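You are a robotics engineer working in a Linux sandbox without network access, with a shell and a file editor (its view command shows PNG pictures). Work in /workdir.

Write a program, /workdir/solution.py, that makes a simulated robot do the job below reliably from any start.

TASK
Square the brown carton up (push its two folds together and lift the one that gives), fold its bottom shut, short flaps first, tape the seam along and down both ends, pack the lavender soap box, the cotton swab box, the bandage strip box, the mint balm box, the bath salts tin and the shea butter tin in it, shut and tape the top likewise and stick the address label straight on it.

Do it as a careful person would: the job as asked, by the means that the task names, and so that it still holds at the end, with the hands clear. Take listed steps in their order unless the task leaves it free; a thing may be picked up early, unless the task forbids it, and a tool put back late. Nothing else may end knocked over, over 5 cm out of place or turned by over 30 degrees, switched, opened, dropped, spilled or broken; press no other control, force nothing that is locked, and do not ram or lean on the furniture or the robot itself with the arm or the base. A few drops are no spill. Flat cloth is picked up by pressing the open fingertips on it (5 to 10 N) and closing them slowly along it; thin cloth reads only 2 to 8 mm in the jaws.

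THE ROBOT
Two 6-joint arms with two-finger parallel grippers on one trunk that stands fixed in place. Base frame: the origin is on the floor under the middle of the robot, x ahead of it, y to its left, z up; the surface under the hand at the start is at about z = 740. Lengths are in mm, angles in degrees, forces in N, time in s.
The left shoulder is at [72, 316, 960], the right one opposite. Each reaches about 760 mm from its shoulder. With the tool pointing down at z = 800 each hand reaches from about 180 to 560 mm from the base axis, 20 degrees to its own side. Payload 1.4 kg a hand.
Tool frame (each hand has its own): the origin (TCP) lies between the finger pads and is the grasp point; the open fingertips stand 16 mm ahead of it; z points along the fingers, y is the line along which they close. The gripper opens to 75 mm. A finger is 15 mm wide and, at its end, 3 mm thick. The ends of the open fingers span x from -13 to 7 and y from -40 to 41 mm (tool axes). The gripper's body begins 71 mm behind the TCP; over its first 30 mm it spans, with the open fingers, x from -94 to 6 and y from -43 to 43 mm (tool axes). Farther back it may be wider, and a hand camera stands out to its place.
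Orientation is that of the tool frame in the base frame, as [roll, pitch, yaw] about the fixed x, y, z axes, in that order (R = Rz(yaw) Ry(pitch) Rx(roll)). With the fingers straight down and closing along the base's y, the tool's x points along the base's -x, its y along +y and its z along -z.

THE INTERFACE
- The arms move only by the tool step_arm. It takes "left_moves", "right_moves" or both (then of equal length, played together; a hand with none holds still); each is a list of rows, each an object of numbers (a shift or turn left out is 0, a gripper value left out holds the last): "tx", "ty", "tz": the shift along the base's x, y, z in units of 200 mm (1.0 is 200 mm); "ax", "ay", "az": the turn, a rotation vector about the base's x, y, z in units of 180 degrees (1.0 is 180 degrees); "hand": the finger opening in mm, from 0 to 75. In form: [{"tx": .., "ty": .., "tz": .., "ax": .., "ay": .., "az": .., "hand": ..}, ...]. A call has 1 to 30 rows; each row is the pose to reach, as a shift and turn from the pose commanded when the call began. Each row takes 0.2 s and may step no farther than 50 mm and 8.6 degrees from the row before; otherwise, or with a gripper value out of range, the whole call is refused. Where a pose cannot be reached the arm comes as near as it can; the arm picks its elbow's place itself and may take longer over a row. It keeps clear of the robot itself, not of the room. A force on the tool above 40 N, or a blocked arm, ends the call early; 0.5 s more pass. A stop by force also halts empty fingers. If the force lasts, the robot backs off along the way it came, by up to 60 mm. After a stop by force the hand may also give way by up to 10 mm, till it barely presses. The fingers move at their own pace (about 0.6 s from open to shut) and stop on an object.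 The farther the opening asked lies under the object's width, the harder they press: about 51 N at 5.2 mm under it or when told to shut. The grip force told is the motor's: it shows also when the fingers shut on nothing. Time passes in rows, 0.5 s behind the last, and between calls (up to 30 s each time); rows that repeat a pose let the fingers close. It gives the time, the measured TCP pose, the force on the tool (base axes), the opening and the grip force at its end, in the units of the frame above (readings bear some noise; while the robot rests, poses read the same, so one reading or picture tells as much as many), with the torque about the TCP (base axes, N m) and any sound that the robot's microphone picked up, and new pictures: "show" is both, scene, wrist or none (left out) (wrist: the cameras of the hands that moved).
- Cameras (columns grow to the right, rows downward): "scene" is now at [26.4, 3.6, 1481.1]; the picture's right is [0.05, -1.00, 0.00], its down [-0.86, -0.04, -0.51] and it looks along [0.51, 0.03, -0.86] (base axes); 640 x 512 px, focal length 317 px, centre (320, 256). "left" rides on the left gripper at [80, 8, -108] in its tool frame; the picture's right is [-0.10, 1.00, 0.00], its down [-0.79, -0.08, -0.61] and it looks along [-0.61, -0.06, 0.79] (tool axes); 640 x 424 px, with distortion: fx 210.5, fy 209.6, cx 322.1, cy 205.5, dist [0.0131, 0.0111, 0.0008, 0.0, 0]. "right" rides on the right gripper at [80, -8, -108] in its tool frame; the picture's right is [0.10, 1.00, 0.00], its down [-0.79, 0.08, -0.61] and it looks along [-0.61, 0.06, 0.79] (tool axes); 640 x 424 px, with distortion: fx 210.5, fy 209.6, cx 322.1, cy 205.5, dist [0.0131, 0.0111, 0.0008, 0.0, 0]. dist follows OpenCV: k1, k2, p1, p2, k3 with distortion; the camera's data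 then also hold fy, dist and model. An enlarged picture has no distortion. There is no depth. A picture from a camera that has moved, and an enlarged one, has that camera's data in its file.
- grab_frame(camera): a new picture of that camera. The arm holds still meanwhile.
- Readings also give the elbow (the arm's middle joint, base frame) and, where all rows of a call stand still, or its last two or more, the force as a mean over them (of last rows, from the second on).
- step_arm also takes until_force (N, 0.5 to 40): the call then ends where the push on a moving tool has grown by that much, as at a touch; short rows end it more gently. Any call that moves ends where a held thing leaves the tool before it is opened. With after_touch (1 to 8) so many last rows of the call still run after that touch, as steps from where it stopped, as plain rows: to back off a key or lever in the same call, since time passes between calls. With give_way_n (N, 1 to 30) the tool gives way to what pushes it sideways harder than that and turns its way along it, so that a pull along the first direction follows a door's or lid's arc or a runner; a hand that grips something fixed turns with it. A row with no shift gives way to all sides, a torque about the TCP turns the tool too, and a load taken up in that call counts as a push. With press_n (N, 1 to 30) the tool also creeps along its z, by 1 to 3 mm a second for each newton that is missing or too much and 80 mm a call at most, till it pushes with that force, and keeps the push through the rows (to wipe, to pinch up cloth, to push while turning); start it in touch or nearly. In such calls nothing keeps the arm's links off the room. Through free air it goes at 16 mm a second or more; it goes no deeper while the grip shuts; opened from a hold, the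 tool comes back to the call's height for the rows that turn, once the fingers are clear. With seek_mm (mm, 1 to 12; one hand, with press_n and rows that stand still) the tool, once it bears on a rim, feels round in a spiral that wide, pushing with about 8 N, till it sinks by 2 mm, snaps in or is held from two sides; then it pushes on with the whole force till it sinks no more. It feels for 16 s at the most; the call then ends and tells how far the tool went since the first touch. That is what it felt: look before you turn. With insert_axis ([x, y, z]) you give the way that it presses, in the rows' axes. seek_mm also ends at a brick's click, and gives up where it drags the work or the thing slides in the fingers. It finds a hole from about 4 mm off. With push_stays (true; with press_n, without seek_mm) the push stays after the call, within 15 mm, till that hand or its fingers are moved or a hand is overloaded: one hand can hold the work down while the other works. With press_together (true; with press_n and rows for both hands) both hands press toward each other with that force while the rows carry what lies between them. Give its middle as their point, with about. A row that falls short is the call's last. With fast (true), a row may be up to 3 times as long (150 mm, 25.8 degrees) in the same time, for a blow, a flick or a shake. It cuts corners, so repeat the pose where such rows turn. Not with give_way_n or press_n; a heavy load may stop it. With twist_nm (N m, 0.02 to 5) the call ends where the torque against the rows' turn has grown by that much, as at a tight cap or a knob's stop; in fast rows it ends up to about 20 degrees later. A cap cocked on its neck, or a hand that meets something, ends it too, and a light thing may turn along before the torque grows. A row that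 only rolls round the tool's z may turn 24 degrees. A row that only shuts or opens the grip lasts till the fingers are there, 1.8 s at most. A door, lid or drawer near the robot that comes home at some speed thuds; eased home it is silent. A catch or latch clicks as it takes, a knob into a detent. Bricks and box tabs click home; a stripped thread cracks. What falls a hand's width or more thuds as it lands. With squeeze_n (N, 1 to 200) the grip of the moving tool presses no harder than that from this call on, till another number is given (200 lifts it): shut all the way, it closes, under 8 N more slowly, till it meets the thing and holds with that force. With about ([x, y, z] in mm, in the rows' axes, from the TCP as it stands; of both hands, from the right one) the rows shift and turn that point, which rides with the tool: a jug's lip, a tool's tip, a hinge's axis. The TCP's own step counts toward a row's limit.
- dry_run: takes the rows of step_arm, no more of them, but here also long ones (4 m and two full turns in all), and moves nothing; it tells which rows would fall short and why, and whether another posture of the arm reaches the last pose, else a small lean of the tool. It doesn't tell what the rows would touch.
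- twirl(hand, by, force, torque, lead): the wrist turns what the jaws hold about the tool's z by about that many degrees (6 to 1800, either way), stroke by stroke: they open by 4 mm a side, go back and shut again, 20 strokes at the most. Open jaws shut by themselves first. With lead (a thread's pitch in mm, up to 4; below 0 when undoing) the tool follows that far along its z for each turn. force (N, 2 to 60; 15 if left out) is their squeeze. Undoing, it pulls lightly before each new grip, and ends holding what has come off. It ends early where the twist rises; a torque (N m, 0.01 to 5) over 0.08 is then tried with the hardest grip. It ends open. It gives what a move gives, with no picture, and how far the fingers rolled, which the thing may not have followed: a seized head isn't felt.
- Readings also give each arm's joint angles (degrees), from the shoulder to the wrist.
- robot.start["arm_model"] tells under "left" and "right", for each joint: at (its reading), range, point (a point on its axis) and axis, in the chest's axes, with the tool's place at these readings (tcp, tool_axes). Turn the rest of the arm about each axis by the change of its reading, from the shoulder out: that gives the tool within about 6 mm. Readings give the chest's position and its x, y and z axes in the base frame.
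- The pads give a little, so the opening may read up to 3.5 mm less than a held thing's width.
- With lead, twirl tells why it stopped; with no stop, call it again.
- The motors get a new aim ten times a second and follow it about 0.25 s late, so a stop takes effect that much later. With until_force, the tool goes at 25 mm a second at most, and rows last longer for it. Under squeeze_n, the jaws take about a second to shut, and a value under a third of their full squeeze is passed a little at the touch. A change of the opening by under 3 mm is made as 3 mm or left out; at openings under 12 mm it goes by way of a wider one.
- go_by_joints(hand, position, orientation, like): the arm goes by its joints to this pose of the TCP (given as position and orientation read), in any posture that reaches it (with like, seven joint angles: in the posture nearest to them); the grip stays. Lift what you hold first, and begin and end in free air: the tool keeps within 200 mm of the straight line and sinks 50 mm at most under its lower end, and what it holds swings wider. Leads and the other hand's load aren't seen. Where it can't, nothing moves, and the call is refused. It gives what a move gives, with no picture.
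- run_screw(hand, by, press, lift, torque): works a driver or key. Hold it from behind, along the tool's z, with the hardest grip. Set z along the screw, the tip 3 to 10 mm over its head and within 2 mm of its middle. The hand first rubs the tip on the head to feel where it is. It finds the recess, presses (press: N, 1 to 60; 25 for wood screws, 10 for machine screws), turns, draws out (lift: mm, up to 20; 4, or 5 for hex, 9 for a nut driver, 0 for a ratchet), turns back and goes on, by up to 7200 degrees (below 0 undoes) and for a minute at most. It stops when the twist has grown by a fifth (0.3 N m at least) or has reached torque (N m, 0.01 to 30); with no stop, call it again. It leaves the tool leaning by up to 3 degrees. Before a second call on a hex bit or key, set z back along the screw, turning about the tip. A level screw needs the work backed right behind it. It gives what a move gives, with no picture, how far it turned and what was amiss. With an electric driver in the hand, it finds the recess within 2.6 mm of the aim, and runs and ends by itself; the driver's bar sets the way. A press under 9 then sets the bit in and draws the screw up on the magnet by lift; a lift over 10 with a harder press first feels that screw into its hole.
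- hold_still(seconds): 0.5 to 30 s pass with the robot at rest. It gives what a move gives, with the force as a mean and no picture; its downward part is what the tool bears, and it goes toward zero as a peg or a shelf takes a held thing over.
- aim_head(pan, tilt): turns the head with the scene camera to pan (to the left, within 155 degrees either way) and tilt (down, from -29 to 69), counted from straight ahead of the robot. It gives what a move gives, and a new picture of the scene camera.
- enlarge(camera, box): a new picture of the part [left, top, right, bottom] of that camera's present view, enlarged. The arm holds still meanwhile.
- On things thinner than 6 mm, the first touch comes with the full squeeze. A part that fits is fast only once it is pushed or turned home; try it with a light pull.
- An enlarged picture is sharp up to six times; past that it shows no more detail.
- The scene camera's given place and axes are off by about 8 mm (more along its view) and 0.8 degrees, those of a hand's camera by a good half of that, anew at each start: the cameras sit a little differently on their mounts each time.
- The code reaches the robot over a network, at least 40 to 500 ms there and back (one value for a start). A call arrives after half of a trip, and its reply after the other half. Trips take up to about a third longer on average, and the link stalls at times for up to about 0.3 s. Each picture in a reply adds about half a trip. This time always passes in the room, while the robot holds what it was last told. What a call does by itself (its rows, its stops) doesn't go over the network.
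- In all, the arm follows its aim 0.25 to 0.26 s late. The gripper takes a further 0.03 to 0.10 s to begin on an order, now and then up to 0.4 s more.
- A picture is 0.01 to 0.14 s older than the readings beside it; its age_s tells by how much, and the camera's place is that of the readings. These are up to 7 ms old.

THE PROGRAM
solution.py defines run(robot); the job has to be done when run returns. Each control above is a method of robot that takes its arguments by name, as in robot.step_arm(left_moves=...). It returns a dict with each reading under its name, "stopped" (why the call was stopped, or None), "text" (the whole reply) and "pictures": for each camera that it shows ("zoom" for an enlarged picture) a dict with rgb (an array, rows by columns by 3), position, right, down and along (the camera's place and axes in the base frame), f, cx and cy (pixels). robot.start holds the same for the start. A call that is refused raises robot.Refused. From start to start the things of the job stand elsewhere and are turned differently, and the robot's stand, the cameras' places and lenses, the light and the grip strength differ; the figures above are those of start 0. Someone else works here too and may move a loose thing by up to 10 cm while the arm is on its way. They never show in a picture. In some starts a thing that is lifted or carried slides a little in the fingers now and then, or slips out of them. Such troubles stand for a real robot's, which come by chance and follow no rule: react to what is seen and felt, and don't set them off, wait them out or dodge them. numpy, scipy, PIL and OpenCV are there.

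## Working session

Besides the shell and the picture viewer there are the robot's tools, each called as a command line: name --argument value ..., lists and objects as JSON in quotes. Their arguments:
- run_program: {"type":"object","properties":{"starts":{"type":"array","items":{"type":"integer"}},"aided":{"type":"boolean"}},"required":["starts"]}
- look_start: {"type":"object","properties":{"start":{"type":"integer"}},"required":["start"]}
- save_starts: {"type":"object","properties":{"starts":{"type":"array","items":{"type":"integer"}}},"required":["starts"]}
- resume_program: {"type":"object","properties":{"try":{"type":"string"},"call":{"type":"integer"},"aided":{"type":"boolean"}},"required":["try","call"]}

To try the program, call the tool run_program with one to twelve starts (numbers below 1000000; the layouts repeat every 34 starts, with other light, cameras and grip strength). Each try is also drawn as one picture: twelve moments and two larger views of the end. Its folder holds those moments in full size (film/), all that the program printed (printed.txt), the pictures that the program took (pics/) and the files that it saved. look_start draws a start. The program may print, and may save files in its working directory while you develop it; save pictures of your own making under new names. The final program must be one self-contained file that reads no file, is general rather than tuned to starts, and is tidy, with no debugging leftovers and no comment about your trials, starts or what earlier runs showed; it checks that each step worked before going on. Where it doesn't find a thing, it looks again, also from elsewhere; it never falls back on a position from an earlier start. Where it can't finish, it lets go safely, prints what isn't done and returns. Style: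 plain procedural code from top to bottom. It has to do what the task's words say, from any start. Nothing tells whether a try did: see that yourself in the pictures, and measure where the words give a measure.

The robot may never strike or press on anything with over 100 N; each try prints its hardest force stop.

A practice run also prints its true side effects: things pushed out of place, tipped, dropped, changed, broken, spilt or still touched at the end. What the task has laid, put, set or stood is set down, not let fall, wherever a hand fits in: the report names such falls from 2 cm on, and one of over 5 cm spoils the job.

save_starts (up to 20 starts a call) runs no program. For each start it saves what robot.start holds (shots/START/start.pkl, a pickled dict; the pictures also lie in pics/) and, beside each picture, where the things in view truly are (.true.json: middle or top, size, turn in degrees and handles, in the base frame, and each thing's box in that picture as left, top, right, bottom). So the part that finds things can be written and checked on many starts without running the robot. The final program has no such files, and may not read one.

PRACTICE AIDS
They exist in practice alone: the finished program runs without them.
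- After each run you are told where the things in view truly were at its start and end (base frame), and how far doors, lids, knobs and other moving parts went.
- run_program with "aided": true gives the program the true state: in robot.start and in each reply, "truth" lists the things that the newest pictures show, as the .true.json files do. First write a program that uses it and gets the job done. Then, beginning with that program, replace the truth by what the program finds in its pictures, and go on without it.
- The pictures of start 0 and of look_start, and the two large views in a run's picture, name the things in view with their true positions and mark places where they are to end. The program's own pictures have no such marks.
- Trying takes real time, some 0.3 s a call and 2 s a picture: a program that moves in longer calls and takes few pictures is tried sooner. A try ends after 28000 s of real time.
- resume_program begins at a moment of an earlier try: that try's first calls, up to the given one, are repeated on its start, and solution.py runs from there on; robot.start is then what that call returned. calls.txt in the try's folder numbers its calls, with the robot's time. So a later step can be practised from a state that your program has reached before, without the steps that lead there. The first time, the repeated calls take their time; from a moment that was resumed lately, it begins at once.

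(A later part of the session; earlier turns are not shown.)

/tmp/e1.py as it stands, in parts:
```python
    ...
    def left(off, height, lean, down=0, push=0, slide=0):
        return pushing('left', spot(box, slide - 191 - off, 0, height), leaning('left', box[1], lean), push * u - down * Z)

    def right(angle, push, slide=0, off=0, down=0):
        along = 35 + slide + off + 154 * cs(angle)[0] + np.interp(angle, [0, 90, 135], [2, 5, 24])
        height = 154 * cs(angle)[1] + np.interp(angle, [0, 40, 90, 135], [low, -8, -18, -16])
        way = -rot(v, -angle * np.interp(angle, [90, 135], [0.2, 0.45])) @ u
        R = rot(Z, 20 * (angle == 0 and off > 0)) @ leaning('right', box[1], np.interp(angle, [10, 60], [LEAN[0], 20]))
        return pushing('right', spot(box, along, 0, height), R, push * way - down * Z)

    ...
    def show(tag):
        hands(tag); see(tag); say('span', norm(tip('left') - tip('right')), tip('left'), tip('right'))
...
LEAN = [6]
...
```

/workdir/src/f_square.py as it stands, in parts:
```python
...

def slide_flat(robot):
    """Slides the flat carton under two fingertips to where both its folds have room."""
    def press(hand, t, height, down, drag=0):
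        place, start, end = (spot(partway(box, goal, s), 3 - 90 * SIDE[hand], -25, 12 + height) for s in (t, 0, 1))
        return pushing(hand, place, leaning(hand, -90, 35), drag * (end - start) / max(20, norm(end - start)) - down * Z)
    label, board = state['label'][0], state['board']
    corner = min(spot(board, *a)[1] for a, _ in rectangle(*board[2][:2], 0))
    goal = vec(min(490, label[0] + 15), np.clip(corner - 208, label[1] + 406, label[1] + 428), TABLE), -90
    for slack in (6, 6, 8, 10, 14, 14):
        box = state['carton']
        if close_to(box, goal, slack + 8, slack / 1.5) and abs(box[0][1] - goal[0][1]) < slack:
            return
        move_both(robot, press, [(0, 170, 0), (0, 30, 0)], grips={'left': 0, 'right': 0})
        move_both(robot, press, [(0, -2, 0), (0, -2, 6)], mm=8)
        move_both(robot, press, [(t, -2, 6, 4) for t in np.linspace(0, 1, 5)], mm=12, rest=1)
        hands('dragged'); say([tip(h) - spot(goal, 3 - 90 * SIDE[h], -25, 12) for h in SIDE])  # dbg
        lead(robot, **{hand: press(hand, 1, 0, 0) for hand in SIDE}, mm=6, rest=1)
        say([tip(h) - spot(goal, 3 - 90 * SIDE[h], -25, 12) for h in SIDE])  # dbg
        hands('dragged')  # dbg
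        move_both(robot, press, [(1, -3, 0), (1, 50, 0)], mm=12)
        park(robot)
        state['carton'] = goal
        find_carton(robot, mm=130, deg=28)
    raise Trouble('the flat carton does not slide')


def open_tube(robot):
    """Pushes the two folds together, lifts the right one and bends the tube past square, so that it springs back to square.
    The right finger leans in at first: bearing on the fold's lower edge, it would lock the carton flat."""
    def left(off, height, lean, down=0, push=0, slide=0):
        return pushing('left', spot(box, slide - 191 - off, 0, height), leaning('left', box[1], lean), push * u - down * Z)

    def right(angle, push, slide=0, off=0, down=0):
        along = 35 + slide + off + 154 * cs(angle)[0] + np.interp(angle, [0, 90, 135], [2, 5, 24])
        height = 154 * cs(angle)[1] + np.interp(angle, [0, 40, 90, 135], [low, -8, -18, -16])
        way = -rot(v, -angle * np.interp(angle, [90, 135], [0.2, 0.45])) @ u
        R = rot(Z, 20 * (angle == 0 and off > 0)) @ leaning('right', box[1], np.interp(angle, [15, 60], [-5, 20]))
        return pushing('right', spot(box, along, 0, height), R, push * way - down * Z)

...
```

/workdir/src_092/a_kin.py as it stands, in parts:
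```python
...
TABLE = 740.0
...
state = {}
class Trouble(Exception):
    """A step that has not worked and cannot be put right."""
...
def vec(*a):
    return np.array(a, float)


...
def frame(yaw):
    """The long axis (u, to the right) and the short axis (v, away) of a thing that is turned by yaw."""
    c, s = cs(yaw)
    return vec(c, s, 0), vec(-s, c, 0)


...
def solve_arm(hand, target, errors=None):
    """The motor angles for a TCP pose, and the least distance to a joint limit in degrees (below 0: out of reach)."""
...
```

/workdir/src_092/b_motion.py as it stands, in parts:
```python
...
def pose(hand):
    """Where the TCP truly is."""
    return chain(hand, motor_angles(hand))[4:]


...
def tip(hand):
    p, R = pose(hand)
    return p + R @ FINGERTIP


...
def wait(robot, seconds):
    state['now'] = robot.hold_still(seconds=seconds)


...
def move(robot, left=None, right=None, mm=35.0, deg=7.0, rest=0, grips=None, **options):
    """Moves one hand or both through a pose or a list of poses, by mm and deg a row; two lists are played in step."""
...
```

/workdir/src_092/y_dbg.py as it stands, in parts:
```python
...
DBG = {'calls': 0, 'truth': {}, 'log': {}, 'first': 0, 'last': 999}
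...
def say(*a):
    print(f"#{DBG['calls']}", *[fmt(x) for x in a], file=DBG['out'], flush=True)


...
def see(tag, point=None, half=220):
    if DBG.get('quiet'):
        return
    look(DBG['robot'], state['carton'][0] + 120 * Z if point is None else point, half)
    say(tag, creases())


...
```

run_program --starts '[126,138,143,145,146,147,148,149]' --aided true

```text
start 126: the program ran to its end; ended at 1477 s after 630 calls; force stops 0; side effects: none; picture: runs/100_start126/film.png
truly, at the start (base frame, mm): brown carton middle [379.0, 62.0, 742.0], turned -71.0 degrees; lavender soap box middle [456.0, 446.0, 763.0], turned 15.0 degrees; brown carton inside top [339.0, 48.0, 818.0], turned -71.0 degrees; cotton swab box middle [563.0, 473.0, 764.0], turned 15.0 degrees; bandage strip box middle [477.0, 363.0, 762.0], turned 15.0 degrees; mint balm box middle [584.0, 391.0, 766.0], turned 15.0 degrees; bath salts tin middle [498.0, 286.0, 773.0], turned 15.0 degrees; shea butter tin middle [604.0, 314.0, 766.0], turned 15.0 degrees; address label middle [462.0, -427.0, 824.0], turned -91.0 degrees; brown carton front bottom flap middle [298.0, 33.0, 742.0], turned to 0.0 degrees (shut 90.0, open 0.0); brown carton left bottom flap middle [290.0, 68.0, 748.0], turned to 0.0 degrees (shut 90.0, open 0.0); brown carton back bottom flap middle [347.0, -108.0, 751.0], turned to 0.0 degrees (shut 90.0, open 0.0); brown carton left wall middle [367.0, 95.0, 748.0], turned to 2.0 degrees (shut 90.0, open 0.0); brown carton back wall middle [429.0, -80.0, 751.0], turned to 178.0 degrees (shut 90.0, open 0.0); brown carton left top flap middle [445.0, 122.0, 748.0], turned to 0.0 degrees (shut 90.0, open 0.0); brown carton front top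 flap middle [461.0, 90.0, 742.0], turned to 0.0 degrees (shut 90.0, open 0.0)
truly, at the end (base frame, mm): brown carton middle [520.0, -62.0, 790.0], turned -120.0 degrees; lavender soap box middle [457.0, -108.0, 761.0], turned -119.0 degrees; cotton swab box middle [523.0, 17.0, 762.0], turned 61.0 degrees; bandage strip box middle [401.0, -75.0, 760.0], turned -120.0 degrees; mint balm box middle [470.0, 46.0, 764.0], turned 61.0 degrees; bath salts tin middle [493.0, -52.0, 767.0], turned -107.0 degrees; shea butter tin middle [437.0, -14.0, 761.0], turned 14.0 degrees; address label middle [424.0, -5.0, 840.0], turned -30.0 degrees; label feeder middle [488.0, -427.0, 786.0], turned -91.0 degrees; packing work board middle [439.0, -363.0, 744.0], turned -91.0 degrees; red tape gun middle [437.0, -299.0, 778.0], turned -3.0 degrees
truly, parts that move: brown carton front bottom flap turns from 90 (shut) to 0 (open) degrees: 0 at the start, -2.1 to 90.3 on the way, 90 at the end; brown carton left bottom flap turns from 90 (shut) to 0 (open) degrees: 0 at the start, -0.1 to 112.1 on the way, 89.7 at the end; brown carton back bottom flap turns from 90 (shut) to 0 (open) degrees: 0 at the start, -10.5 to 90.3 on the way, 90 at the end; brown carton left wall turns from 90 (shut) to 0 (open) degrees: 2 at the start, 2 to 135 on the way, 87.6 at the end; brown carton back wall turns from 90 (shut) to 0 (open) degrees: 178 at the start, 45 to 178 on the way, 92.4 at the end; brown carton left top flap turns from 90 (shut) to 0 (open) degrees: 0 at the start, -0.5 to 107.1 on the way, 89.9 at the end; brown carton front top flap turns from 90 (shut) to 0 (open) degrees: 0 at the start, -9.7 to 90.3 on the way, 90.2 at the end; brown carton back top flap turns from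 90 (shut) to 0 (open) degrees: 0 at the start, 0 to 90.3 on the way, 90.2 at the end
Mishap: the carton tilts but does not open.
Mishap: stopped in row 14 (left hand): the held thing left the tool; the commanded pose is now the measured one.
Mishap: stopped in row 5 (left hand): the held thing left the tool; the commanded pose is now the measured one.
Mishap: stopped in row 5 (right hand): the held thing left the tool; the commanded pose is now the measured one.

start 138: the program ran to its end; ended at 1211 s after 534 calls; force stops 0; side effects: none; picture: runs/100_start138/film.png
truly, at the start (base frame, mm): brown carton middle [354.0, 52.0, 742.0], turned -82.0 degrees; lavender soap box middle [536.0, 467.0, 763.0], turned -55.0 degrees; brown carton inside top [313.0, 46.0, 818.0], turned -82.0 degrees; cotton swab box middle [598.0, 377.0, 764.0], turned -55.0 degrees; bandage strip box middle [466.0, 419.0, 762.0], turned -55.0 degrees; mint balm box middle [529.0, 328.0, 766.0], turned -55.0 degrees; bath salts tin middle [400.0, 373.0, 773.0], turned -55.0 degrees; shea butter tin middle [463.0, 283.0, 766.0], turned -55.0 degrees; address label middle [430.0, -448.0, 824.0], turned -90.0 degrees; brown carton front bottom flap middle [269.0, 40.0, 742.0], turned to 0.0 degrees (shut 90.0, open 0.0); brown carton back bottom flap middle [291.0, -109.0, 751.0], turned to 0.0 degrees (shut 90.0, open 0.0); brown carton left bottom flap middle [268.0, 75.0, 748.0], turned to 0.0 degrees (shut 90.0, open 0.0); brown carton back wall middle [376.0, -96.0, 751.0], turned to 178.0 degrees (shut 90.0, open 0.0); brown carton left wall middle [349.0, 87.0, 748.0], turned to 2.0 degrees (shut 90.0, open 0.0); brown carton front top flap middle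 [440.0, 65.0, 742.0], turned to 0.0 degrees (shut 90.0, open 0.0); brown carton left top flap middle [431.0, 99.0, 748.0], turned to 0.0 degrees (shut 90.0, open 0.0)
truly, at the end (base frame, mm): brown carton middle [489.0, -58.0, 790.0], turned -119.0 degrees; lavender soap box middle [429.0, -105.0, 761.0], turned -119.0 degrees; brown carton inside top [422.0, -20.0, 748.0], turned -119.0 degrees; cotton swab box middle [489.0, 15.0, 762.0], turned 62.0 degrees; bandage strip box middle [369.0, -76.0, 760.0], turned -119.0 degrees; mint balm box middle [434.0, 48.0, 764.0], turned 63.0 degrees; bath salts tin middle [461.0, -51.0, 767.0], turned -175.0 degrees; shea butter tin middle [403.0, -16.0, 761.0], turned -175.0 degrees; address label middle [393.0, -2.0, 840.0], turned -30.0 degrees; label feeder middle [456.0, -448.0, 786.0], turned -90.0 degrees; packing work board middle [405.0, -385.0, 744.0], turned -90.0 degrees; red tape gun middle [402.0, -321.0, 778.0], turned -1.0 degrees; toiletries work board middle [493.0, 371.0, 744.0], turned -55.0 degrees
truly, parts that move: brown carton front bottom flap turns from 90 (shut) to 0 (open) degrees: 0 at the start, -2.4 to 90.3 on the way, 90 at the end; brown carton back bottom flap turns from 90 (shut) to 0 (open) degrees: 0 at the start, -10.8 to 90.3 on the way, 90 at the end; brown carton left bottom flap turns from 90 (shut) to 0 (open) degrees: 0 at the start, 0 to 112.1 on the way, 89.7 at the end; brown carton back wall turns from 90 (shut) to 0 (open) degrees: 178 at the start, 45 to 178 on the way, 92.5 at the end; brown carton left wall turns from 90 (shut) to 0 (open) degrees: 2 at the start, 2 to 135 on the way, 87.5 at the end; brown carton front top flap turns from 90 (shut) to 0 (open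) degrees: 0 at the start, -10.3 to 90.3 on the way, 90.2 at the end; brown carton left top flap turns from 90 (shut) to 0 (open) degrees: 0 at the start, -0.1 to 107.8 on the way, 90 at the end; brown carton back top flap turns from 90 (shut) to 0 (open) degrees: 0 at the start, -0.9 to 90.3 on the way, 90.3 at the end

start 143: the program ran to its end; ended at 431 s after 169 calls; force stops 0; side effects: none; picture: runs/100_start143/film.png
truly, at the start (base frame, mm): brown carton middle [515.0, 59.0, 742.0], turned -96.0 degrees; lavender soap box middle [578.0, 444.0, 763.0], turned -92.0 degrees; brown carton inside top [473.0, 63.0, 818.0], turned -96.0 degrees; cotton swab box middle [574.0, 334.0, 764.0], turned -92.0 degrees; bandage strip box middle [493.0, 447.0, 762.0], turned -92.0 degrees; mint balm box middle [489.0, 337.0, 766.0], turned -92.0 degrees; bath salts tin middle [413.0, 450.0, 773.0], turned -92.0 degrees; shea butter tin middle [409.0, 340.0, 766.0], turned -92.0 degrees; address label middle [530.0, -448.0, 824.0], turned -90.0 degrees; brown carton back bottom flap middle [414.0, -82.0, 751.0], turned to 0.0 degrees (shut 90.0, open 0.0); brown carton right bottom flap middle [414.0, -117.0, 744.0], turned to -0.0 degrees (shut 90.0, open 0.0); brown carton front bottom flap middle [429.0, 68.0, 742.0], turned to 0.0 degrees (shut 90.0, open 0.0); brown carton left bottom flap middle [437.0, 102.0, 748.0], turned to 0.0 degrees (shut 90.0, open 0.0); brown carton back wall middle [500.0, -90.0, 751.0], turned to 178.0 degrees (shut 90.0, open 0.0); brown carton left wall middle [519.0, 94.0, 748.0], turned to 2.0 degrees (shut 90.0, open 0.0); brown carton back top flap middle [586.0, -99.0, 751.0], turned to 0.0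 degrees (shut 90.0, open 0.0)
truly, at the end (base frame, mm): brown carton middle [486.0, 66.0, 742.0], turned -90.0 degrees; lavender soap box middle [578.0, 444.0, 763.0], turned -92.0 degrees; brown carton inside top [444.0, 66.0, 818.0], turned -90.0 degrees; cotton swab box middle [574.0, 334.0, 764.0], turned -92.0 degrees; bandage strip box middle [493.0, 447.0, 762.0], turned -92.0 degrees; mint balm box middle [489.0, 337.0, 766.0], turned -92.0 degrees; bath salts tin middle [413.0, 450.0, 773.0], turned -92.0 degrees; shea butter tin middle [409.0, 340.0, 766.0], turned -92.0 degrees; address label middle [530.0, -448.0, 824.0], turned -90.0 degrees; toiletries work board middle [486.0, 393.0, 744.0], turned -92.0 degrees; packing work board middle [505.0, -385.0, 744.0], turned -90.0 degrees; label feeder middle [556.0, -448.0, 786.0], turned -90.0 degrees
truly, parts that move: brown carton back bottom flap turns from 90 (shut) to 0 (open) degrees: 0 at the start, 0 to 0.4 on the way, 0.3 at the end; brown carton right bottom flap turns from 90 (shut) to 0 (open) degrees: -0 at the start, -0.1 to 0.2 on the way, -0.1 at the end; brown carton front bottom flap turns from 90 (shut) to 0 (open) degrees: 0 at the start, 0 to 0.4 on the way, 0.1 at the end; brown carton left bottom flap turns from 90 (shut) to 0 (open) degrees: 0 at the start, -0.1 to 0.2 on the way, 0.2 at the end; brown carton back wall turns from 90 (shut) to 0 (open) degrees: 178 at the start, 178 to 178 on the way, 178 at the end; brown carton left wall turns from 90 (shut) to 0 (open) degrees: 2 at the start, 2 to 2 on the way, 2 at the end; brown carton back top flap turns from 90 (shut) to 0 (open) degrees: 0 at the start, -0.2 to 0.4 on the way, -0 at the end; brown carton left top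 flap turns from 90 (shut) to 0 (open) degrees: 0 at the start, -0.3 to 0.2 on the way, -0.2 at the end
Mishap: the carton tilts but does not open.
Mishap: the carton tilts but does not open.
Mishap: the carton tilts but does not open.
Mishap: the carton tilts but does not open.
Mishap: the carton tilts but does not open.
Stopped at squaring the carton up: the carton does not take its shape. Not done: squaring the carton up, standing it bottom up, folding the bottom shut, taping the bottom, turning it upright, packing, bringing it back, folding the top shut, taping the top, putting the tape gun back, sticking the label on.

start 145: the program ran to its end; ended at 436 s after 176 calls; force stops 0; side effects: none; picture: runs/100_start145/film.png
truly, at the start (base frame, mm): lavender soap box middle [557.0, 363.0, 763.0], turned 73.0 degrees; brown carton inside top [474.0, 113.0, 818.0], turned -104.0 degrees; cotton swab box middle [590.0, 468.0, 764.0], turned 73.0 degrees; bandage strip box middle [638.0, 338.0, 762.0], turned 73.0 degrees; mint balm box middle [671.0, 443.0, 766.0], turned 73.0 degrees; bath salts tin middle [714.0, 314.0, 773.0], turned 73.0 degrees; shea butter tin middle [747.0, 419.0, 766.0], turned 73.0 degrees; address label middle [568.0, -371.0, 824.0], turned -88.0 degrees; brown carton back bottom flap middle [394.0, -22.0, 751.0], turned to 0.0 degrees (shut 90.0, open 0.0); brown carton back wall middle [477.0, -43.0, 751.0], turned to 178.0 degrees (shut 90.0, open 0.0); brown carton front bottom flap middle [431.0, 124.0, 742.0], turned to 0.0 degrees (shut 90.0, open 0.0); brown carton left bottom flap middle [443.0, 157.0, 748.0], turned to 0.0 degrees (shut 90.0, open 0.0); brown carton back top flap middle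 [561.0, -64.0, 751.0], turned to 0.0 degrees (shut 90.0, open 0.0); brown carton left wall middle [523.0, 136.0, 748.0], turned to 2.0 degrees (shut 90.0, open 0.0); red tape gun middle [536.0, -246.0, 778.0], turned 2.0 degrees; brown carton front top flap middle [598.0, 81.0, 742.0], turned to 0.0 degrees (shut 90.0, open 0.0)
truly, at the end (base frame, mm): brown carton middle [484.0, 126.0, 742.0], turned -90.0 degrees; lavender soap box middle [557.0, 363.0, 763.0], turned 73.0 degrees; brown carton inside top [442.0, 125.0, 818.0], turned -90.0 degrees; cotton swab box middle [590.0, 468.0, 764.0], turned 73.0 degrees; bandage strip box middle [638.0, 338.0, 762.0], turned 73.0 degrees; mint balm box middle [671.0, 443.0, 766.0], turned 73.0 degrees; bath salts tin middle [714.0, 314.0, 773.0], turned 73.0 degrees; shea butter tin middle [747.0, 419.0, 766.0], turned 73.0 degrees; address label middle [568.0, -371.0, 824.0], turned -88.0 degrees
truly, parts that move: brown carton back bottom flap turns from 90 (shut) to 0 (open) degrees: 0 at the start, 0 to 0.4 on the way, 0.3 at the end; brown carton back wall turns from 90 (shut) to 0 (open) degrees: 178 at the start, 178 to 178 on the way, 178 at the end; brown carton front bottom flap turns from 90 (shut) to 0 (open) degrees: 0 at the start, 0 to 0.4 on the way, 0.1 at the end; brown carton left bottom flap turns from 90 (shut) to 0 (open) degrees: 0 at the start, 0 to 0.2 on the way, 0.1 at the end; brown carton back top flap turns from 90 (shut) to 0 (open) degrees: 0 at the start, -0.1 to 0.3 on the way, 0.3 at the end; brown carton left wall turns from 90 (shut) to 0 (open) degrees: 2 at the start, 2 to 2 on the way, 2 at the end; brown carton front top flap turns from 90 (shut) to 0 (open) degrees: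 0 at the start, 0 to 0.5 on the way, 0 at the end; brown carton left top flap turns from 90 (shut) to 0 (open) degrees: 0 at the start, -0.6 to 0.1 on the way, -0.1 at the end
Mishap: the carton tilts but does not open.
Mishap: the carton tilts but does not open.
Mishap: the carton tilts but does not open.
Mishap: the carton tilts but does not open.
Mishap: the carton tilts but does not open.
Stopped at squaring the carton up: the carton does not take its shape. Not done: squaring the carton up, standing it bottom up, folding the bottom shut, taping the bottom, turning it upright, packing, bringing it back, folding the top shut, taping the top, putting the tape gun back, sticking the label on.

start 146: the program ran to its end; ended at 1221 s after 544 calls; force stops 0; side effects: none; picture: runs/100_start146/film.png
truly, at the start (base frame, mm): brown carton middle [361.0, 68.0, 742.0], turned -87.0 degrees; lavender soap box middle [404.0, 469.0, 763.0], turned -18.0 degrees; brown carton inside top [319.0, 66.0, 818.0], turned -87.0 degrees; cotton swab box middle [509.0, 436.0, 764.0], turned -18.0 degrees; bandage strip box middle [378.0, 388.0, 762.0], turned -18.0 degrees; mint balm box middle [483.0, 355.0, 766.0], turned -18.0 degrees; bath salts tin middle [354.0, 312.0, 773.0], turned -18.0 degrees; shea butter tin middle [459.0, 279.0, 766.0], turned -18.0 degrees; address label middle [469.0, -420.0, 824.0], turned -89.0 degrees; brown carton back bottom flap middle [282.0, -86.0, 751.0], turned to 0.0 degrees (shut 90.0, open 0.0); brown carton back wall middle [368.0, -82.0, 751.0], turned to 178.0 degrees (shut 90.0, open 0.0); brown carton front bottom flap middle [275.0, 64.0, 742.0], turned to 0.0 degrees (shut 90.0, open 0.0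); brown carton left bottom flap middle [277.0, 99.0, 748.0], turned to 0.0 degrees (shut 90.0, open 0.0); brown carton left wall middle [359.0, 103.0, 748.0], turned to 2.0 degrees (shut 90.0, open 0.0); brown carton back top flap middle [454.0, -78.0, 751.0], turned to 0.0 degrees (shut 90.0, open 0.0); brown carton front top flap middle [447.0, 72.0, 742.0], turned to 0.0 degrees (shut 90.0, open 0.0)
truly, at the end (base frame, mm): brown carton middle [529.0, -62.0, 790.0], turned -121.0 degrees; lavender soap box middle [464.0, -107.0, 761.0], turned -121.0 degrees; cotton swab box middle [532.0, 12.0, 762.0], turned 59.0 degrees; bandage strip box middle [409.0, -80.0, 760.0], turned -120.0 degrees; mint balm box middle [478.0, 46.0, 764.0], turned 60.0 degrees; bath salts tin middle [500.0, -57.0, 767.0], turned 162.0 degrees; shea butter tin middle [442.0, -19.0, 761.0], turned -138.0 degrees; address label middle [434.0, -7.0, 840.0], turned -30.0 degrees; toiletries work board middle [429.0, 367.0, 744.0], turned -18.0 degrees; label feeder middle [495.0, -420.0, 786.0], turned -89.0 degrees; packing work board middle [443.0, -358.0, 744.0], turned -89.0 degrees; red tape gun middle [438.0, -293.0, 778.0], turned 0.0 degrees
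truly, parts that move: brown carton back bottom flap turns from 90 (shut) to 0 (open) degrees: 0 at the start, -10.6 to 90.3 on the way, 90 at the end; brown carton back wall turns from 90 (shut) to 0 (open) degrees: 178 at the start, 45 to 178 on the way, 92.5 at the end; brown carton front bottom flap turns from 90 (shut) to 0 (open) degrees: 0 at the start, -1 to 90.3 on the way, 90 at the end; brown carton left bottom flap turns from 90 (shut) to 0 (open) degrees: 0 at the start, 0 to 114.1 on the way, 89.7 at the end; brown carton left wall turns from 90 (shut) to 0 (open) degrees: 2 at the start, 2 to 135 on the way, 87.5 at the end; brown carton back top flap turns from 90 (shut) to 0 (open) degrees: 0 at the start, -0.6 to 90.3 on the way, 90.3 at the end; brown carton front top flap turns from 90 (shut) to 0 (open) degrees: 0 at the start, -10.1 to 90.3 on the way, 90.2 at the end; brown carton left top flap turns from 90 (shut) to 0 (open) degrees: 0 at the start, 0 to 107.8 on the way, 89.9 at the end
Mishap: the bath salts tin has been moved.

start 147: the program ran to its end; ended at 1574 s after 647 calls; force stops 0; side effects: none; picture: runs/100_start147/film.png
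truly, at the start (base frame, mm): lavender soap box middle [463.0, 313.0, 763.0], turned 110.0 degrees; brown carton inside top [527.0, 126.0, 818.0], turned -112.0 degrees; cotton swab box middle [425.0, 417.0, 764.0], turned 110.0 degrees; bandage strip box middle [542.0, 342.0, 762.0], turned 110.0 degrees; mint balm box middle [505.0, 446.0, 766.0], turned 110.0 degrees; bath salts tin middle [617.0, 370.0, 773.0], turned 110.0 degrees; shea butter tin middle [580.0, 473.0, 766.0], turned 110.0 degrees; address label middle [561.0, -426.0, 824.0], turned -88.0 degrees; brown carton right bottom flap middle [420.0, -31.0, 744.0], turned to -0.0 degrees (shut 90.0, open 0.0); brown carton back bottom flap middle [430.0, 3.0, 751.0], turned to 0.0 degrees (shut 90.0, open 0.0); brown carton back wall middle [510.0, -29.0, 751.0], turned to 178.0 degrees (shut 90.0, open 0.0); brown carton front bottom flap middle [486.0, 142.0, 742.0], turned to 0.0 degrees (shut 90.0, open 0.0); brown carton left bottom flap middle [503.0, 173.0, 748.0], turned to 0.0 degrees (shut 90.0, open 0.0); brown carton back top flap middle [590.0, -61.0, 751.0], turned to 0.0 degrees (shut 90.0, open 0.0); brown carton left wall middle [579.0, 142.0, 748.0], turned to 2.0 degrees (shut 90.0, open 0.0); toiletries work board middle [528.0, 396.0, 744.0], turned 110.0 degrees
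truly, at the end (base frame, mm): brown carton middle [535.0, -65.0, 790.0], turned -121.0 degrees; lavender soap box middle [470.0, -109.0, 761.0], turned 60.0 degrees; brown carton inside top [469.0, -26.0, 748.0], turned -121.0 degrees; cotton swab box middle [537.0, 5.0, 762.0], turned 58.0 degrees; bandage strip box middle [415.0, -81.0, 760.0], turned 59.0 degrees; mint balm box middle [488.0, 36.0, 764.0], turned 58.0 degrees; bath salts tin middle [510.0, -55.0, 767.0], turned -132.0 degrees; shea butter tin middle [452.0, -16.0, 761.0], turned 91.0 degrees; address label middle [443.0, -6.0, 840.0], turned -30.0 degrees; toiletries work board middle [528.0, 396.0, 744.0], turned 110.0 degrees
truly, parts that move: brown carton right bottom flap turns from 90 (shut) to 0 (open) degrees: -0 at the start, -0 to 116 on the way, 89.7 at the end; brown carton back bottom flap turns from 90 (shut) to 0 (open) degrees: 0 at the start, -10.7 to 90.3 on the way, 90 at the end; brown carton back wall turns from 90 (shut) to 0 (open) degrees: 178 at the start, 45 to 178 on the way, 92.5 at the end; brown carton front bottom flap turns from 90 (shut) to 0 (open) degrees: 0 at the start, -0.2 to 90.3 on the way, 90 at the end; brown carton left bottom flap turns from 90 (shut) to 0 (open) degrees: 0 at the start, -0.1 to 111.2 on the way, 89.7 at the end; brown carton back top flap turns from 90 (shut) to 0 (open) degrees: 0 at the start, -1 to 90.3 on the way, 90.2 at the end; brown carton left wall turns from 90 (shut) to 0 (open) degrees: 2 at the start, 2 to 135 on the way, 87.5 at the end; brown carton left top flap turns from 90 (shut) to 0 (open) degrees: 0 at the start, -0.1 to 108.2 on the way, 89.9 at the end
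Mishap: the carton tilts but does not open.
Mishap: the carton tilts but does not open.

start 148: the program ran to its end; ended at 423 s after 176 calls; force stops 0; side effects: none; picture: runs/100_start148/film.png
truly, at the start (base frame, mm): brown carton middle [418.0, 114.0, 742.0], turned -91.0 degrees; lavender soap box middle [471.0, 393.0, 763.0], turned 122.0 degrees; brown carton inside top [376.0, 115.0, 818.0], turned -91.0 degrees; cotton swab box middle [412.0, 486.0, 764.0], turned 122.0 degrees; bandage strip box middle [542.0, 439.0, 762.0], turned 122.0 degrees; mint balm box middle [484.0, 532.0, 766.0], turned 122.0 degrees; bath salts tin middle [610.0, 482.0, 773.0], turned 122.0 degrees; shea butter tin middle [551.0, 574.0, 766.0], turned 122.0 degrees; address label middle [480.0, -348.0, 824.0], turned -90.0 degrees; brown carton back bottom flap middle [328.0, -34.0, 751.0], turned to 0.0 degrees (shut 90.0, open 0.0); brown carton right bottom flap middle [331.0, -69.0, 744.0], turned to -0.0 degrees (shut 90.0, open 0.0); brown carton front bottom flap middle [332.0, 116.0, 742.0], turned to 0.0 degrees (shut 90.0, open 0.0); brown carton back wall middle [414.0, -36.0, 751.0], turned to 178.0 degrees (shut 90.0, open 0.0); brown carton left bottom flap middle [337.0, 151.0, 748.0], turned to 0.0 degrees (shut 90.0, open 0.0); brown carton left wall middle [419.0, 149.0, 748.0], turned to 2.0 degrees (shut 90.0, open 0.0); brown carton back top flap middle [501.0, -38.0, 751.0], turned to 0.0 degrees (shut 90.0, open 0.0)
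truly, at the end (base frame, mm): brown carton middle [483.0, 158.0, 742.0], turned -90.0 degrees; lavender soap box middle [471.0, 393.0, 763.0], turned 122.0 degrees; brown carton inside top [441.0, 157.0, 818.0], turned -90.0 degrees; cotton swab box middle [412.0, 486.0, 764.0], turned 122.0 degrees; bandage strip box middle [542.0, 439.0, 762.0], turned 122.0 degrees; mint balm box middle [484.0, 532.0, 766.0], turned 122.0 degrees; bath salts tin middle [610.0, 482.0, 773.0], turned 122.0 degrees; shea butter tin middle [551.0, 574.0, 766.0], turned 122.0 degrees; address label middle [480.0, -348.0, 824.0], turned -90.0 degrees; toiletries work board middle [517.0, 488.0, 744.0], turned 122.0 degrees; label feeder middle [506.0, -348.0, 786.0], turned -90.0 degrees; packing work board middle [455.0, -285.0, 744.0], turned -90.0 degrees
truly, parts that move: brown carton back bottom flap turns from 90 (shut) to 0 (open) degrees: 0 at the start, 0 to 0.4 on the way, 0.4 at the end; brown carton right bottom flap turns from 90 (shut) to 0 (open) degrees: -0 at the start, -0 to 0.2 on the way, -0 at the end; brown carton front bottom flap turns from 90 (shut) to 0 (open) degrees: 0 at the start, 0 to 0.4 on the way, 0.2 at the end; brown carton back wall turns from 90 (shut) to 0 (open) degrees: 178 at the start, 178 to 178 on the way, 178 at the end; brown carton left bottom flap turns from 90 (shut) to 0 (open) degrees: 0 at the start, 0 to 0.2 on the way, 0.2 at the end; brown carton left wall turns from 90 (shut) to 0 (open) degrees: 2 at the start, 2 to 2 on the way, 2 at the end; brown carton back top flap turns from 90 (shut) to 0 (open) degrees: 0 at the start, 0 to 0.5 on the way, 0.3 at the end; brown carton left top flap turns from 90 (shut) to 0 (open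) degrees: 0 at the start, -0.2 to 0.1 on the way, 0 at the end
Mishap: the carton tilts but does not open.
Mishap: the carton tilts but does not open.
Mishap: the carton tilts but does not open.
Mishap: the carton tilts but does not open.
Mishap: the carton tilts but does not open.
Stopped at squaring the carton up: the carton does not take its shape. Not done: squaring the carton up, standing it bottom up, folding the bottom shut, taping the bottom, turning it upright, packing, bringing it back, folding the top shut, taping the top, putting the tape gun back, sticking the label on.

start 149: the program ran to its end; ended at 1265 s after 544 calls; force stops 0; side effects: none; picture: runs/100_start149/film.png
truly, at the start (base frame, mm): brown carton middle [370.0, -15.0, 742.0], turned -90.0 degrees; lavender soap box middle [489.0, 405.0, 763.0], turned -47.0 degrees; brown carton inside top [328.0, -15.0, 818.0], turned -90.0 degrees; cotton swab box middle [564.0, 325.0, 764.0], turned -47.0 degrees; bandage strip box middle [426.0, 348.0, 762.0], turned -47.0 degrees; mint balm box middle [501.0, 267.0, 766.0], turned -47.0 degrees; bath salts tin middle [368.0, 293.0, 773.0], turned -47.0 degrees; shea butter tin middle [443.0, 212.0, 766.0], turned -47.0 degrees; address label middle [430.0, -498.0, 824.0], turned -90.0 degrees; brown carton left bottom flap middle [288.0, 20.0, 748.0], turned to 0.0 degrees (shut 90.0, open 0.0); brown carton front bottom flap middle [284.0, -15.0, 742.0], turned to 0.0 degrees (shut 90.0, open 0.0); brown carton left wall middle [371.0, 20.0, 748.0], turned to 2.0 degrees (shut 90.0, open 0.0); brown carton back bottom flap middle [284.0, -165.0, 751.0], turned to 0.0 degrees (shut 90.0, open 0.0); brown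 carton back wall middle [370.0, -165.0, 751.0], turned to 178.0 degrees (shut 90.0, open 0.0); toiletries work board middle [460.0, 304.0, 744.0], turned -47.0 degrees; brown carton left top flap middle [453.0, 20.0, 748.0], turned to 0.0 degrees (shut 90.0, open 0.0)
truly, at the end (base frame, mm): brown carton middle [490.0, -63.0, 790.0], turned -122.0 degrees; lavender soap box middle [425.0, -104.0, 761.0], turned -121.0 degrees; brown carton inside top [425.0, -23.0, 748.0], turned -122.0 degrees; cotton swab box middle [496.0, 9.0, 762.0], turned 62.0 degrees; bandage strip box middle [372.0, -74.0, 760.0], turned -121.0 degrees; mint balm box middle [445.0, 42.0, 764.0], turned 59.0 degrees; bath salts tin middle [464.0, -51.0, 767.0], turned -170.0 degrees; shea butter tin middle [407.0, -18.0, 761.0], turned -170.0 degrees; address label middle [399.0, -2.0, 840.0], turned -31.0 degrees; label feeder middle [456.0, -498.0, 786.0], turned -90.0 degrees; packing work board middle [405.0, -435.0, 744.0], turned -90.0 degrees; red tape gun middle [402.0, -370.0, 778.0], turned -1.0 degrees; toiletries work board middle [460.0, 304.0, 744.0], turned -47.0 degrees
truly, parts that move: brown carton left bottom flap turns from 90 (shut) to 0 (open) degrees: 0 at the start, 0 to 112.7 on the way, 89.7 at the end; brown carton front bottom flap turns from 90 (shut) to 0 (open) degrees: 0 at the start, -0.5 to 90.3 on the way, 90 at the end; brown carton left wall turns from 90 (shut) to 0 (open) degrees: 2 at the start, 2 to 135 on the way, 87.5 at the end; brown carton back bottom flap turns from 90 (shut) to 0 (open) degrees: 0 at the start, -11.1 to 90.3 on the way, 90 at the end; brown carton back wall turns from 90 (shut) to 0 (open) degrees: 178 at the start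, 45 to 178 on the way, 92.5 at the end; brown carton left top flap turns from 90 (shut) to 0 (open) degrees: 0 at the start, -0.1 to 106 on the way, 89.9 at the end; brown carton front top flap turns from 90 (shut) to 0 (open) degrees: 0 at the start, -10 to 90.3 on the way, 90.2 at the end; brown carton back top flap turns from 90 (shut) to 0 (open) degrees: 0 at the start, -1.1 to 90.3 on the way, 90.2 at the end
```

```bash
cd /workdir; for s in 143 145 148 147 138; do echo == $s; grep -E "^#[0-9]+ (down|squeezed|9|68) +\| l|span|^#[0-9]+ -?[0-9.]+$" runs/100_start$s/log.txt | head -16 | cut -c1-200; done
```

```text
== 143
#74 down  | l p[486 185 753] e[-1 -5 7] a[-2 0 0] F[5 1 8] g0 | r p[491 -220 754] e[-0 -1 6] a[-0 -0 0] F[0 -0 8] g0
#74 -0.67
#76 squeezed  | l p[486 180 755] e[-1 17 -2] a[4 0 -0] F[4 9 6] g0 | r p[492 -192 756] e[-1 -25 1] a[-6 0 1] F[-5 -10 2] g0
#76   span 366.89 370
#77 squeezed  | l p[485 175 756] e[1 56 -22] a[15 -2 -1] F[5 25 6] g0 | r p[490 -186 756] e[-3 -75 -7] a[-19 -0 3] F[9 -23 3] g0
#77   span 354.57 356
#78 9  | l p[485 175 756] e[1 56 -22] a[15 -2 -1] F[4 25 5] g0 | r p[489 -184 777] e[-5 -75 -10] a[-19 0 3] F[1 -25 1] g0
#79 68  | l p[486 184 754] e[-1 11 1] a[2 -0 -1] F[3 7 6] g0 | r p[485 -162 881] e[-5 -63 -7] a[-16 0 2] F[-4 -24 7] g0
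#79   span 360.77 310
#95 down  | l p[492 186 753] e[-1 -4 8] a[-2 0 0] F[3 0 8] g0 | r p[488 -219 754] e[0 -1 6] a[-0 0 0] F[-1 0 8] g0
#95 -0.64
#97 squeezed  | l p[491 182 754] e[-1 18 -2] a[4 -0 -0] F[-4 9 7] g0 | r p[489 -190 756] e[-2 -24 1] a[-6 0 1] F[1 -8 1] g0
#97   span 367.08 370
#98 squeezed  | l p[491 176 755] e[3 58 -22] a[16 -2 -1] F[2 27 7] g0 | r p[488 -183 756] e[-5 -73 -8] a[-19 0 3] F[3 -25 2] g0
#98   span 353.99 356
#99 9  | l p[491 176 755] e[3 58 -22] a[16 -3 -1] F[3 26 6] g0 | r p[487 -183 778] e[-5 -74 -10] a[-19 0 3] F[-1 -26 0] g0
== 145
#74 down  | l p[487 243 754] e[-1 -4 7] a[-2 0 0] F[2 2 9] g0 | r p[495 -161 754] e[-1 -0 6] a[-0 0 0] F[-5 -1 8] g0
#74 -1.18
#76 squeezed  | l p[488 238 754] e[0 18 -2] a[5 -0 -1] F[-1 11 5] g0 | r p[495 -135 756] e[-3 -27 2] a[-7 0 2] F[6 -6 4] g0
#76   span 368.14 370
#77 squeezed  | l p[487 233 755] e[3 57 -22] a[16 -2 -2] F[-1 25 7] g0 | r p[492 -128 756] e[-6 -78 -8] a[-19 0 3] F[12 -22 5] g0
#77   span 355.46 356
#78 9  | l p[487 233 755] e[3 57 -22] a[16 -2 -2] F[-2 27 8] g0 | r p[491 -127 776] e[-7 -79 -12] a[-19 0 3] F[3 -24 0] g0
#79 68  | l p[487 244 754] e[-0 14 1] a[3 -0 -0] F[-3 7 7] g0 | r p[485 -105 879] e[-8 -64 -9] a[-16 1 2] F[8 -20 7] g0
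#79   span 362.74 310
#95 down  | l p[493 242 753] e[-1 -4 7] a[-1 1 0] F[-5 1 8] g0 | r p[487 -163 754] e[-1 -1 6] a[-0 0 0] F[4 2 9] g0
#95 -1.05
#97 squeezed  | l p[492 238 754] e[0 18 -2] a[5 -0 -1] F[-4 9 6] g0 | r p[488 -136 755] e[-4 -27 0] a[-7 1 2] F[-7 -11 1] g0
#97   span 368.76 370
#98 squeezed  | l p[491 232 755] e[4 57 -22] a[16 -3 -3] F[-4 25 6] g0 | r p[485 -129 756] e[-10 -79 -9] a[-20 1 3] F[-5 -27 1] g0
#98   span 355.65 356
#99 9  | l p[491 232 755] e[4 57 -22] a[16 -3 -3] F[-3 26 8] g0 | r p[484 -128 777] e[-11 -79 -12] a[-20 1 3] F[-1 -26 0] g0
== 148
#81 down  | l p[493 291 753] e[-1 -3 7] a[-1 1 0] F[-3 0 8] g0 | r p[486 -115 755] e[-2 0 7] a[0 0 0] F[5 2 10] g0
#81 -0.24
#83 squeezed  | l p[493 286 754] e[1 20 -3] a[5 -1 -1] F[4 10 7] g0 | r p[488 -87 756] e[-4 -27 1] a[-6 1 1] F[6 -4 3] g0
#83   span 367.42 370
#84 squeezed  | l p[491 280 754] e[5 60 -23] a[16 -4 -3] F[-1 27 7] g0 | r p[485 -80 757] e[-10 -80 -11] a[-20 1 2] F[10 -19 3] g0
#84   span 354.50 356
#85 9  | l p[491 280 754] e[5 60 -23] a[16 -4 -3] F[1 27 7] g0 | r p[484 -79 777] e[-9 -80 -13] a[-20 1 2] F[12 -19 -1] g0
#86 68  | l p[493 288 753] e[0 12 0] a[3 -0 -1] F[3 8 6] g0 | r p[475 -61 876] e[-13 -67 -12] a[-17 2 1] F[9 -19 9] g0
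#86   span 362.32 310
#102 down  | l p[489 290 752] e[-2 -3 6] a[-1 1 0] F[-4 -0 8] g0 | r p[490 -117 755] e[-1 -1 7] a[-0 0 0] F[-4 -2 9] g0
#102 -0.26
#104 squeezed  | l p[489 285 754] e[0 20 -2] a[5 -0 -1] F[-2 9 5] g0 | r p[492 -87 757] e[-3 -26 1] a[-6 1 1] F[9 -6 4] g0
#104   span 367.01 370
#105 squeezed  | l p[488 279 755] e[4 59 -22] a[16 -3 -3] F[6 28 6] g0 | r p[489 -80 758] e[-7 -79 -9] a[-19 1 2] F[-4 -28 0] g0
#105   span 353.85 356
#106 9  | l p[488 279 754] e[4 60 -22] a[16 -3 -3] F[2 27 6] g0 | r p[488 -79 779] e[-7 -79 -11] a[-20 1 2] F[-0 -26 1] g0
== 147
#74 down  | l p[498 212 753] e[1 -4 7] a[-2 0 0] F[-4 1 10] g0 | r p[490 -194 753] e[0 -1 5] a[-0 -0 0] F[6 2 7] g0
#74 -2.16
#76 squeezed  | l p[497 208 755] e[2 19 -2] a[4 -1 -0] F[-3 9 6] g0 | r p[489 -166 754] e[-4 -26 1] a[-7 1 2] F[6 -7 2] g0
#76   span 368.54 370
#77 squeezed  | l p[496 201 756] e[6 57 -21] a[16 -3 -2] F[5 26 7] g0 | r p[487 -159 754] e[-8 -76 -9] a[-19 1 3] F[2 -26 2] g0
#77   span 355.13 356
#78 9  | l p[496 202 756] e[6 57 -21] a[16 -3 -2] F[6 27 6] g0 | r p[486 -158 776] e[-9 -77 -11] a[-19 1 3] F[0 -26 1] g0
#79 68  | l p[497 209 754] e[1 11 1] a[2 -0 -1] F[-1 7 9] g0 | r p[479 -139 878] e[-12 -66 -9] a[-17 2 2] F[7 -22 8] g0
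#79   span 362.08 310
#95 down  | l p[487 210 754] e[-2 -4 8] a[-1 1 1] F[-1 1 8] g0 | r p[492 -196 753] e[1 -2 5] a[-0 0 0] F[-2 -0 7] g0
#95 -2.28
#97 squeezed  | l p[487 205 755] e[-2 17 -1] a[4 -0 -0] F[6 10 7] g0 | r p[491 -169 753] e[-3 -28 1] a[-7 1 2] F[-5 -11 2] g0
#97   span 368.65 370
#98 squeezed  | l p[486 198 755] e[1 55 -22] a[15 -2 -1] F[-4 27 7] g0 | r p[489 -163 754] e[-5 -78 -8] a[-20 1 3] F[-4 -28 2] g0
#98   span 355.62 356
#99 9  | l p[486 199 755] e[1 55 -22] a[15 -2 -2] F[-4 27 8] g0 | r p[487 -162 776] e[-7 -79 -10] a[-20 1 3] F[8 -23 2] g0
== 138
#74 down  | l p[439 187 753] e[-1 -3 7] a[-1 1 0] F[-2 0 7] g0 | r p[452 -219 755] e[-1 -1 6] a[-0 0 0] F[-3 0 9] g0
#74 -0.44
#76 squeezed  | l p[438 183 754] e[-3 18 -3] a[5 0 -0] F[2 9 6] g0 | r p[454 -192 755] e[-1 -24 1] a[-6 -0 1] F[3 -7 3] g0
#76   span 369.65 370
#77 squeezed  | l p[437 178 756] e[-3 55 -23] a[16 -1 -1] F[1 26 5] g0 | r p[452 -185 756] e[-4 -71 -8] a[-19 -1 3] F[7 -23 1] g0
#77   span 358.49 356
#78 9  | l p[437 178 756] e[-3 55 -23] a[16 -1 -1] F[1 26 4] g0 | r p[451 -184 778] e[-4 -71 -10] a[-19 -1 3] F[2 -22 1] g0
#79 68  | l p[438 184 754] e[-3 10 1] a[2 0 -0] F[0 5 6] g0 | r p[449 -105 885] e[-0 -6 -3] a[-2 -0 0] F[4 -0 1] g0
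#79   span 306.56 310
#93 down  | l p[495 2 972] e[5 -4 13] a[-2 -2 0] F[-4 3 10] g3
#241 squeezed  | l p[376 107 874] e[-0 3 0] a[-0 -0 0] F[-2 11 -0] g40 | r p[371 -151 874] e[1 -2 1] a[0 0 -0] F[-2 -8 1] g40
#243 down  | l p[472 99 870] e[2 4 4] a[-0 -0 1] F[-3 6 3] g40 | r p[455 -156 869] e[2 -4 4] a[1 0 -1] F[-2 -7 3] g40
#252 down  | l p[415 -14 892] e[-2 -1 5] a[-1 0 0] F[-4 3 3] g3
#279 down  | l p[340 -55 785] e[-2 2 1] a[0 0 -0] F[-0 1 0] g50
#291 down  | l p[427 22 783] e[-2 1 1] a[0 0 -0] F[-3 1 3] g49
#303 down  | l p[302 -19 778] e[0 1 2] a[-0 -0 -0] F[-1 1 1] g44
```

```bash
cd /workdir/src; grep "saw flat" ../runs/100_start143/log.txt | head -3; python3 - <<'E'
s=open('/workdir/src/f_square.py').read()
body=s[s.index('def open_tube'):s.index("    slide_flat(robot)\n")].replace('[-5, 20]','[LEAN[0], 20]')
open('/tmp/head0.py','w').write('''LEAN = [-5]
def let_go(robot): pass
def attempt(robot, action, *d): action(robot, *d)
'''+body+'''    def show(tag):
        see(tag); say('   ', tip('left'), tip('right'), 'lean', np.degrees(np.arcsin(pose('left')[1][:, 2] @ u)), -np.degrees(np.arcsin(pose('right')[1][:, 2] @ u)), 'F', state['now']['left_wrist_force'], state['now']['right_wrist_force'])
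        return DBG['truth'].get('left wall', {}).get('now', 0) > 3.5
''')
E
```

```text
#64   saw flat [510.3 -16.4] -96.0 score 1.08 err [3.3 1.2] 0.0
#72   saw flat [489.3 -19.3] -89.4 score 1.07 err [2.3 0.7] 0.6
#86   saw flat [487 -10.4] -88.9 score 1.10 0.73 err [1.7 0.6] 0.1
```

```bash
cd /workdir/src; cp /tmp/head0.py /tmp/e1.py; cat >> /tmp/e1.py <<'E'
    box, low, shift = (vec(489.3, -19.3, TABLE), -89.4), -0.67, 115
    u, v = frame(box[1])
    state['aim'] = {'left': solve_arm('left', left(6, -1, 22, 5, 23))[0], 'right': solve_arm('right', right(9, 24, -8))[0]}
    wait(robot, 0.5); show('start')
    for lean in (-1, 3, 7, 11, 15, 19, 23, 27):
        LEAN[0] = lean
        move(robot, right=right(9, 24, -8), mm=3, deg=1, rest=2)
        if show(f'lean {lean}'): break
    raise Trouble('end')
E
python3 mk.py last=2 from=100_start143:2 /tmp/e1.py
```

```text
resume 100_start143 call 65
```

resume_program --try "100_start143" --call 78 --aided true

```text
start 143: the program ran to its end; ended at 172 s after 19 calls; force stops 0; side effects: care carton is still touched; care carton right is still touched; picture: runs/101_start143/film.png
truly, at the start (base frame, mm): brown carton middle [515.0, 59.0, 742.0], turned -96.0 degrees; lavender soap box middle [578.0, 444.0, 763.0], turned -92.0 degrees; brown carton inside top [473.0, 63.0, 818.0], turned -96.0 degrees; cotton swab box middle [574.0, 334.0, 764.0], turned -92.0 degrees; bandage strip box middle [493.0, 447.0, 762.0], turned -92.0 degrees; mint balm box middle [489.0, 337.0, 766.0], turned -92.0 degrees; bath salts tin middle [413.0, 450.0, 773.0], turned -92.0 degrees; shea butter tin middle [409.0, 340.0, 766.0], turned -92.0 degrees; address label middle [530.0, -448.0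, 824.0], turned -90.0 degrees; brown carton back bottom flap middle [414.0, -82.0, 751.0], turned to 0.0 degrees (shut 90.0, open 0.0); brown carton right bottom flap middle [414.0, -117.0, 744.0], turned to -0.0 degrees (shut 90.0, open 0.0); brown carton front bottom flap middle [429.0, 68.0, 742.0], turned to 0.0 degrees (shut 90.0, open 0.0); brown carton left bottom flap middle [437.0, 102.0, 748.0], turned to 0.0 degrees (shut 90.0, open 0.0); brown carton back wall middle [500.0, -90.0, 751.0], turned to 178.0 degrees (shut 90.0, open 0.0); brown carton left wall middle [519.0, 94.0, 748.0], turned to 2.0 degrees (shut 90.0, open 0.0); brown carton back top flap middle [586.0, -99.0, 751.0], turned to 0.0 degrees (shut 90.0, open 0.0)
truly, at the end (base frame, mm): brown carton middle [483.0, 66.0, 751.0], turned -90.0 degrees; lavender soap box middle [578.0, 444.0, 763.0], turned -92.0 degrees; brown carton inside top [441.0, 71.0, 828.0], turned -90.0 degrees; cotton swab box middle [574.0, 334.0, 764.0], turned -92.0 degrees; bandage strip box middle [493.0, 447.0, 762.0], turned -92.0 degrees; mint balm box middle [489.0, 337.0, 766.0], turned -92.0 degrees; bath salts tin middle [413.0, 450.0, 773.0], turned -92.0 degrees; shea butter tin middle [409.0, 340.0, 766.0], turned -92.0 degrees; address label middle [530.0, -448.0, 824.0], turned -90.0 degrees; brown carton left wall middle [482.0, 102.0, 755.0], turned to 2.0 degrees (shut 90.0, open 0.0); brown carton right wall middle [484.0, -118.0, 766.0], turned to 2.0 degrees (shut 90.0, open 0.0); brown carton left top flap middle [565.0, 102.0, 754.0], turned to 0.0 degrees (shut 90.0, open 0.0); brown carton left bottom flap middle [400.0, 101.0, 756.0], turned to 0.0 degrees (shut 90.0, open 0.0);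 brown carton right bottom flap middle [401.0, -118.0, 767.0], turned to -0.0 degrees (shut 90.0, open 0.0); brown carton back wall middle [483.0, -83.0, 770.0], turned to 178.0 degrees (shut 90.0, open 0.0); red tape gun middle [503.0, -322.0, 778.0], turned 0.0 degrees
truly, parts that move: brown carton back bottom flap turns from 90 (shut) to 0 (open) degrees: 0 at the start, 0 to 0 on the way, 0 at the end; brown carton right bottom flap turns from 90 (shut) to 0 (open) degrees: -0 at the start, -0 to -0 on the way, -0 at the end; brown carton front bottom flap turns from 90 (shut) to 0 (open) degrees: 0 at the start, 0 to 0 on the way, 0 at the end; brown carton left bottom flap turns from 90 (shut) to 0 (open) degrees: 0 at the start, 0 to 0 on the way, 0 at the end; brown carton back wall turns from 90 (shut) to 0 (open) degrees: 178 at the start, 178 to 178 on the way, 178 at the end; brown carton left wall turns from 90 (shut) to 0 (open) degrees: 2 at the start, 2 to 2 on the way, 2 at the end; brown carton back top flap turns from 90 (shut) to 0 (open) degrees: 0 at the start, 0 to 0 on the way, 0 at the end; brown carton left top flap turns from 90 (shut) to 0 (open) degrees: 0 at the start, 0 to 0 on the way, 0 at the end
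Stopped at squaring the carton up: end. Not done: squaring the carton up, standing it bottom up, folding the bottom shut, taping the bottom, turning it upright, packing, bringing it back, folding the top shut, taping the top, putting the tape gun back, sticking the label on.
```

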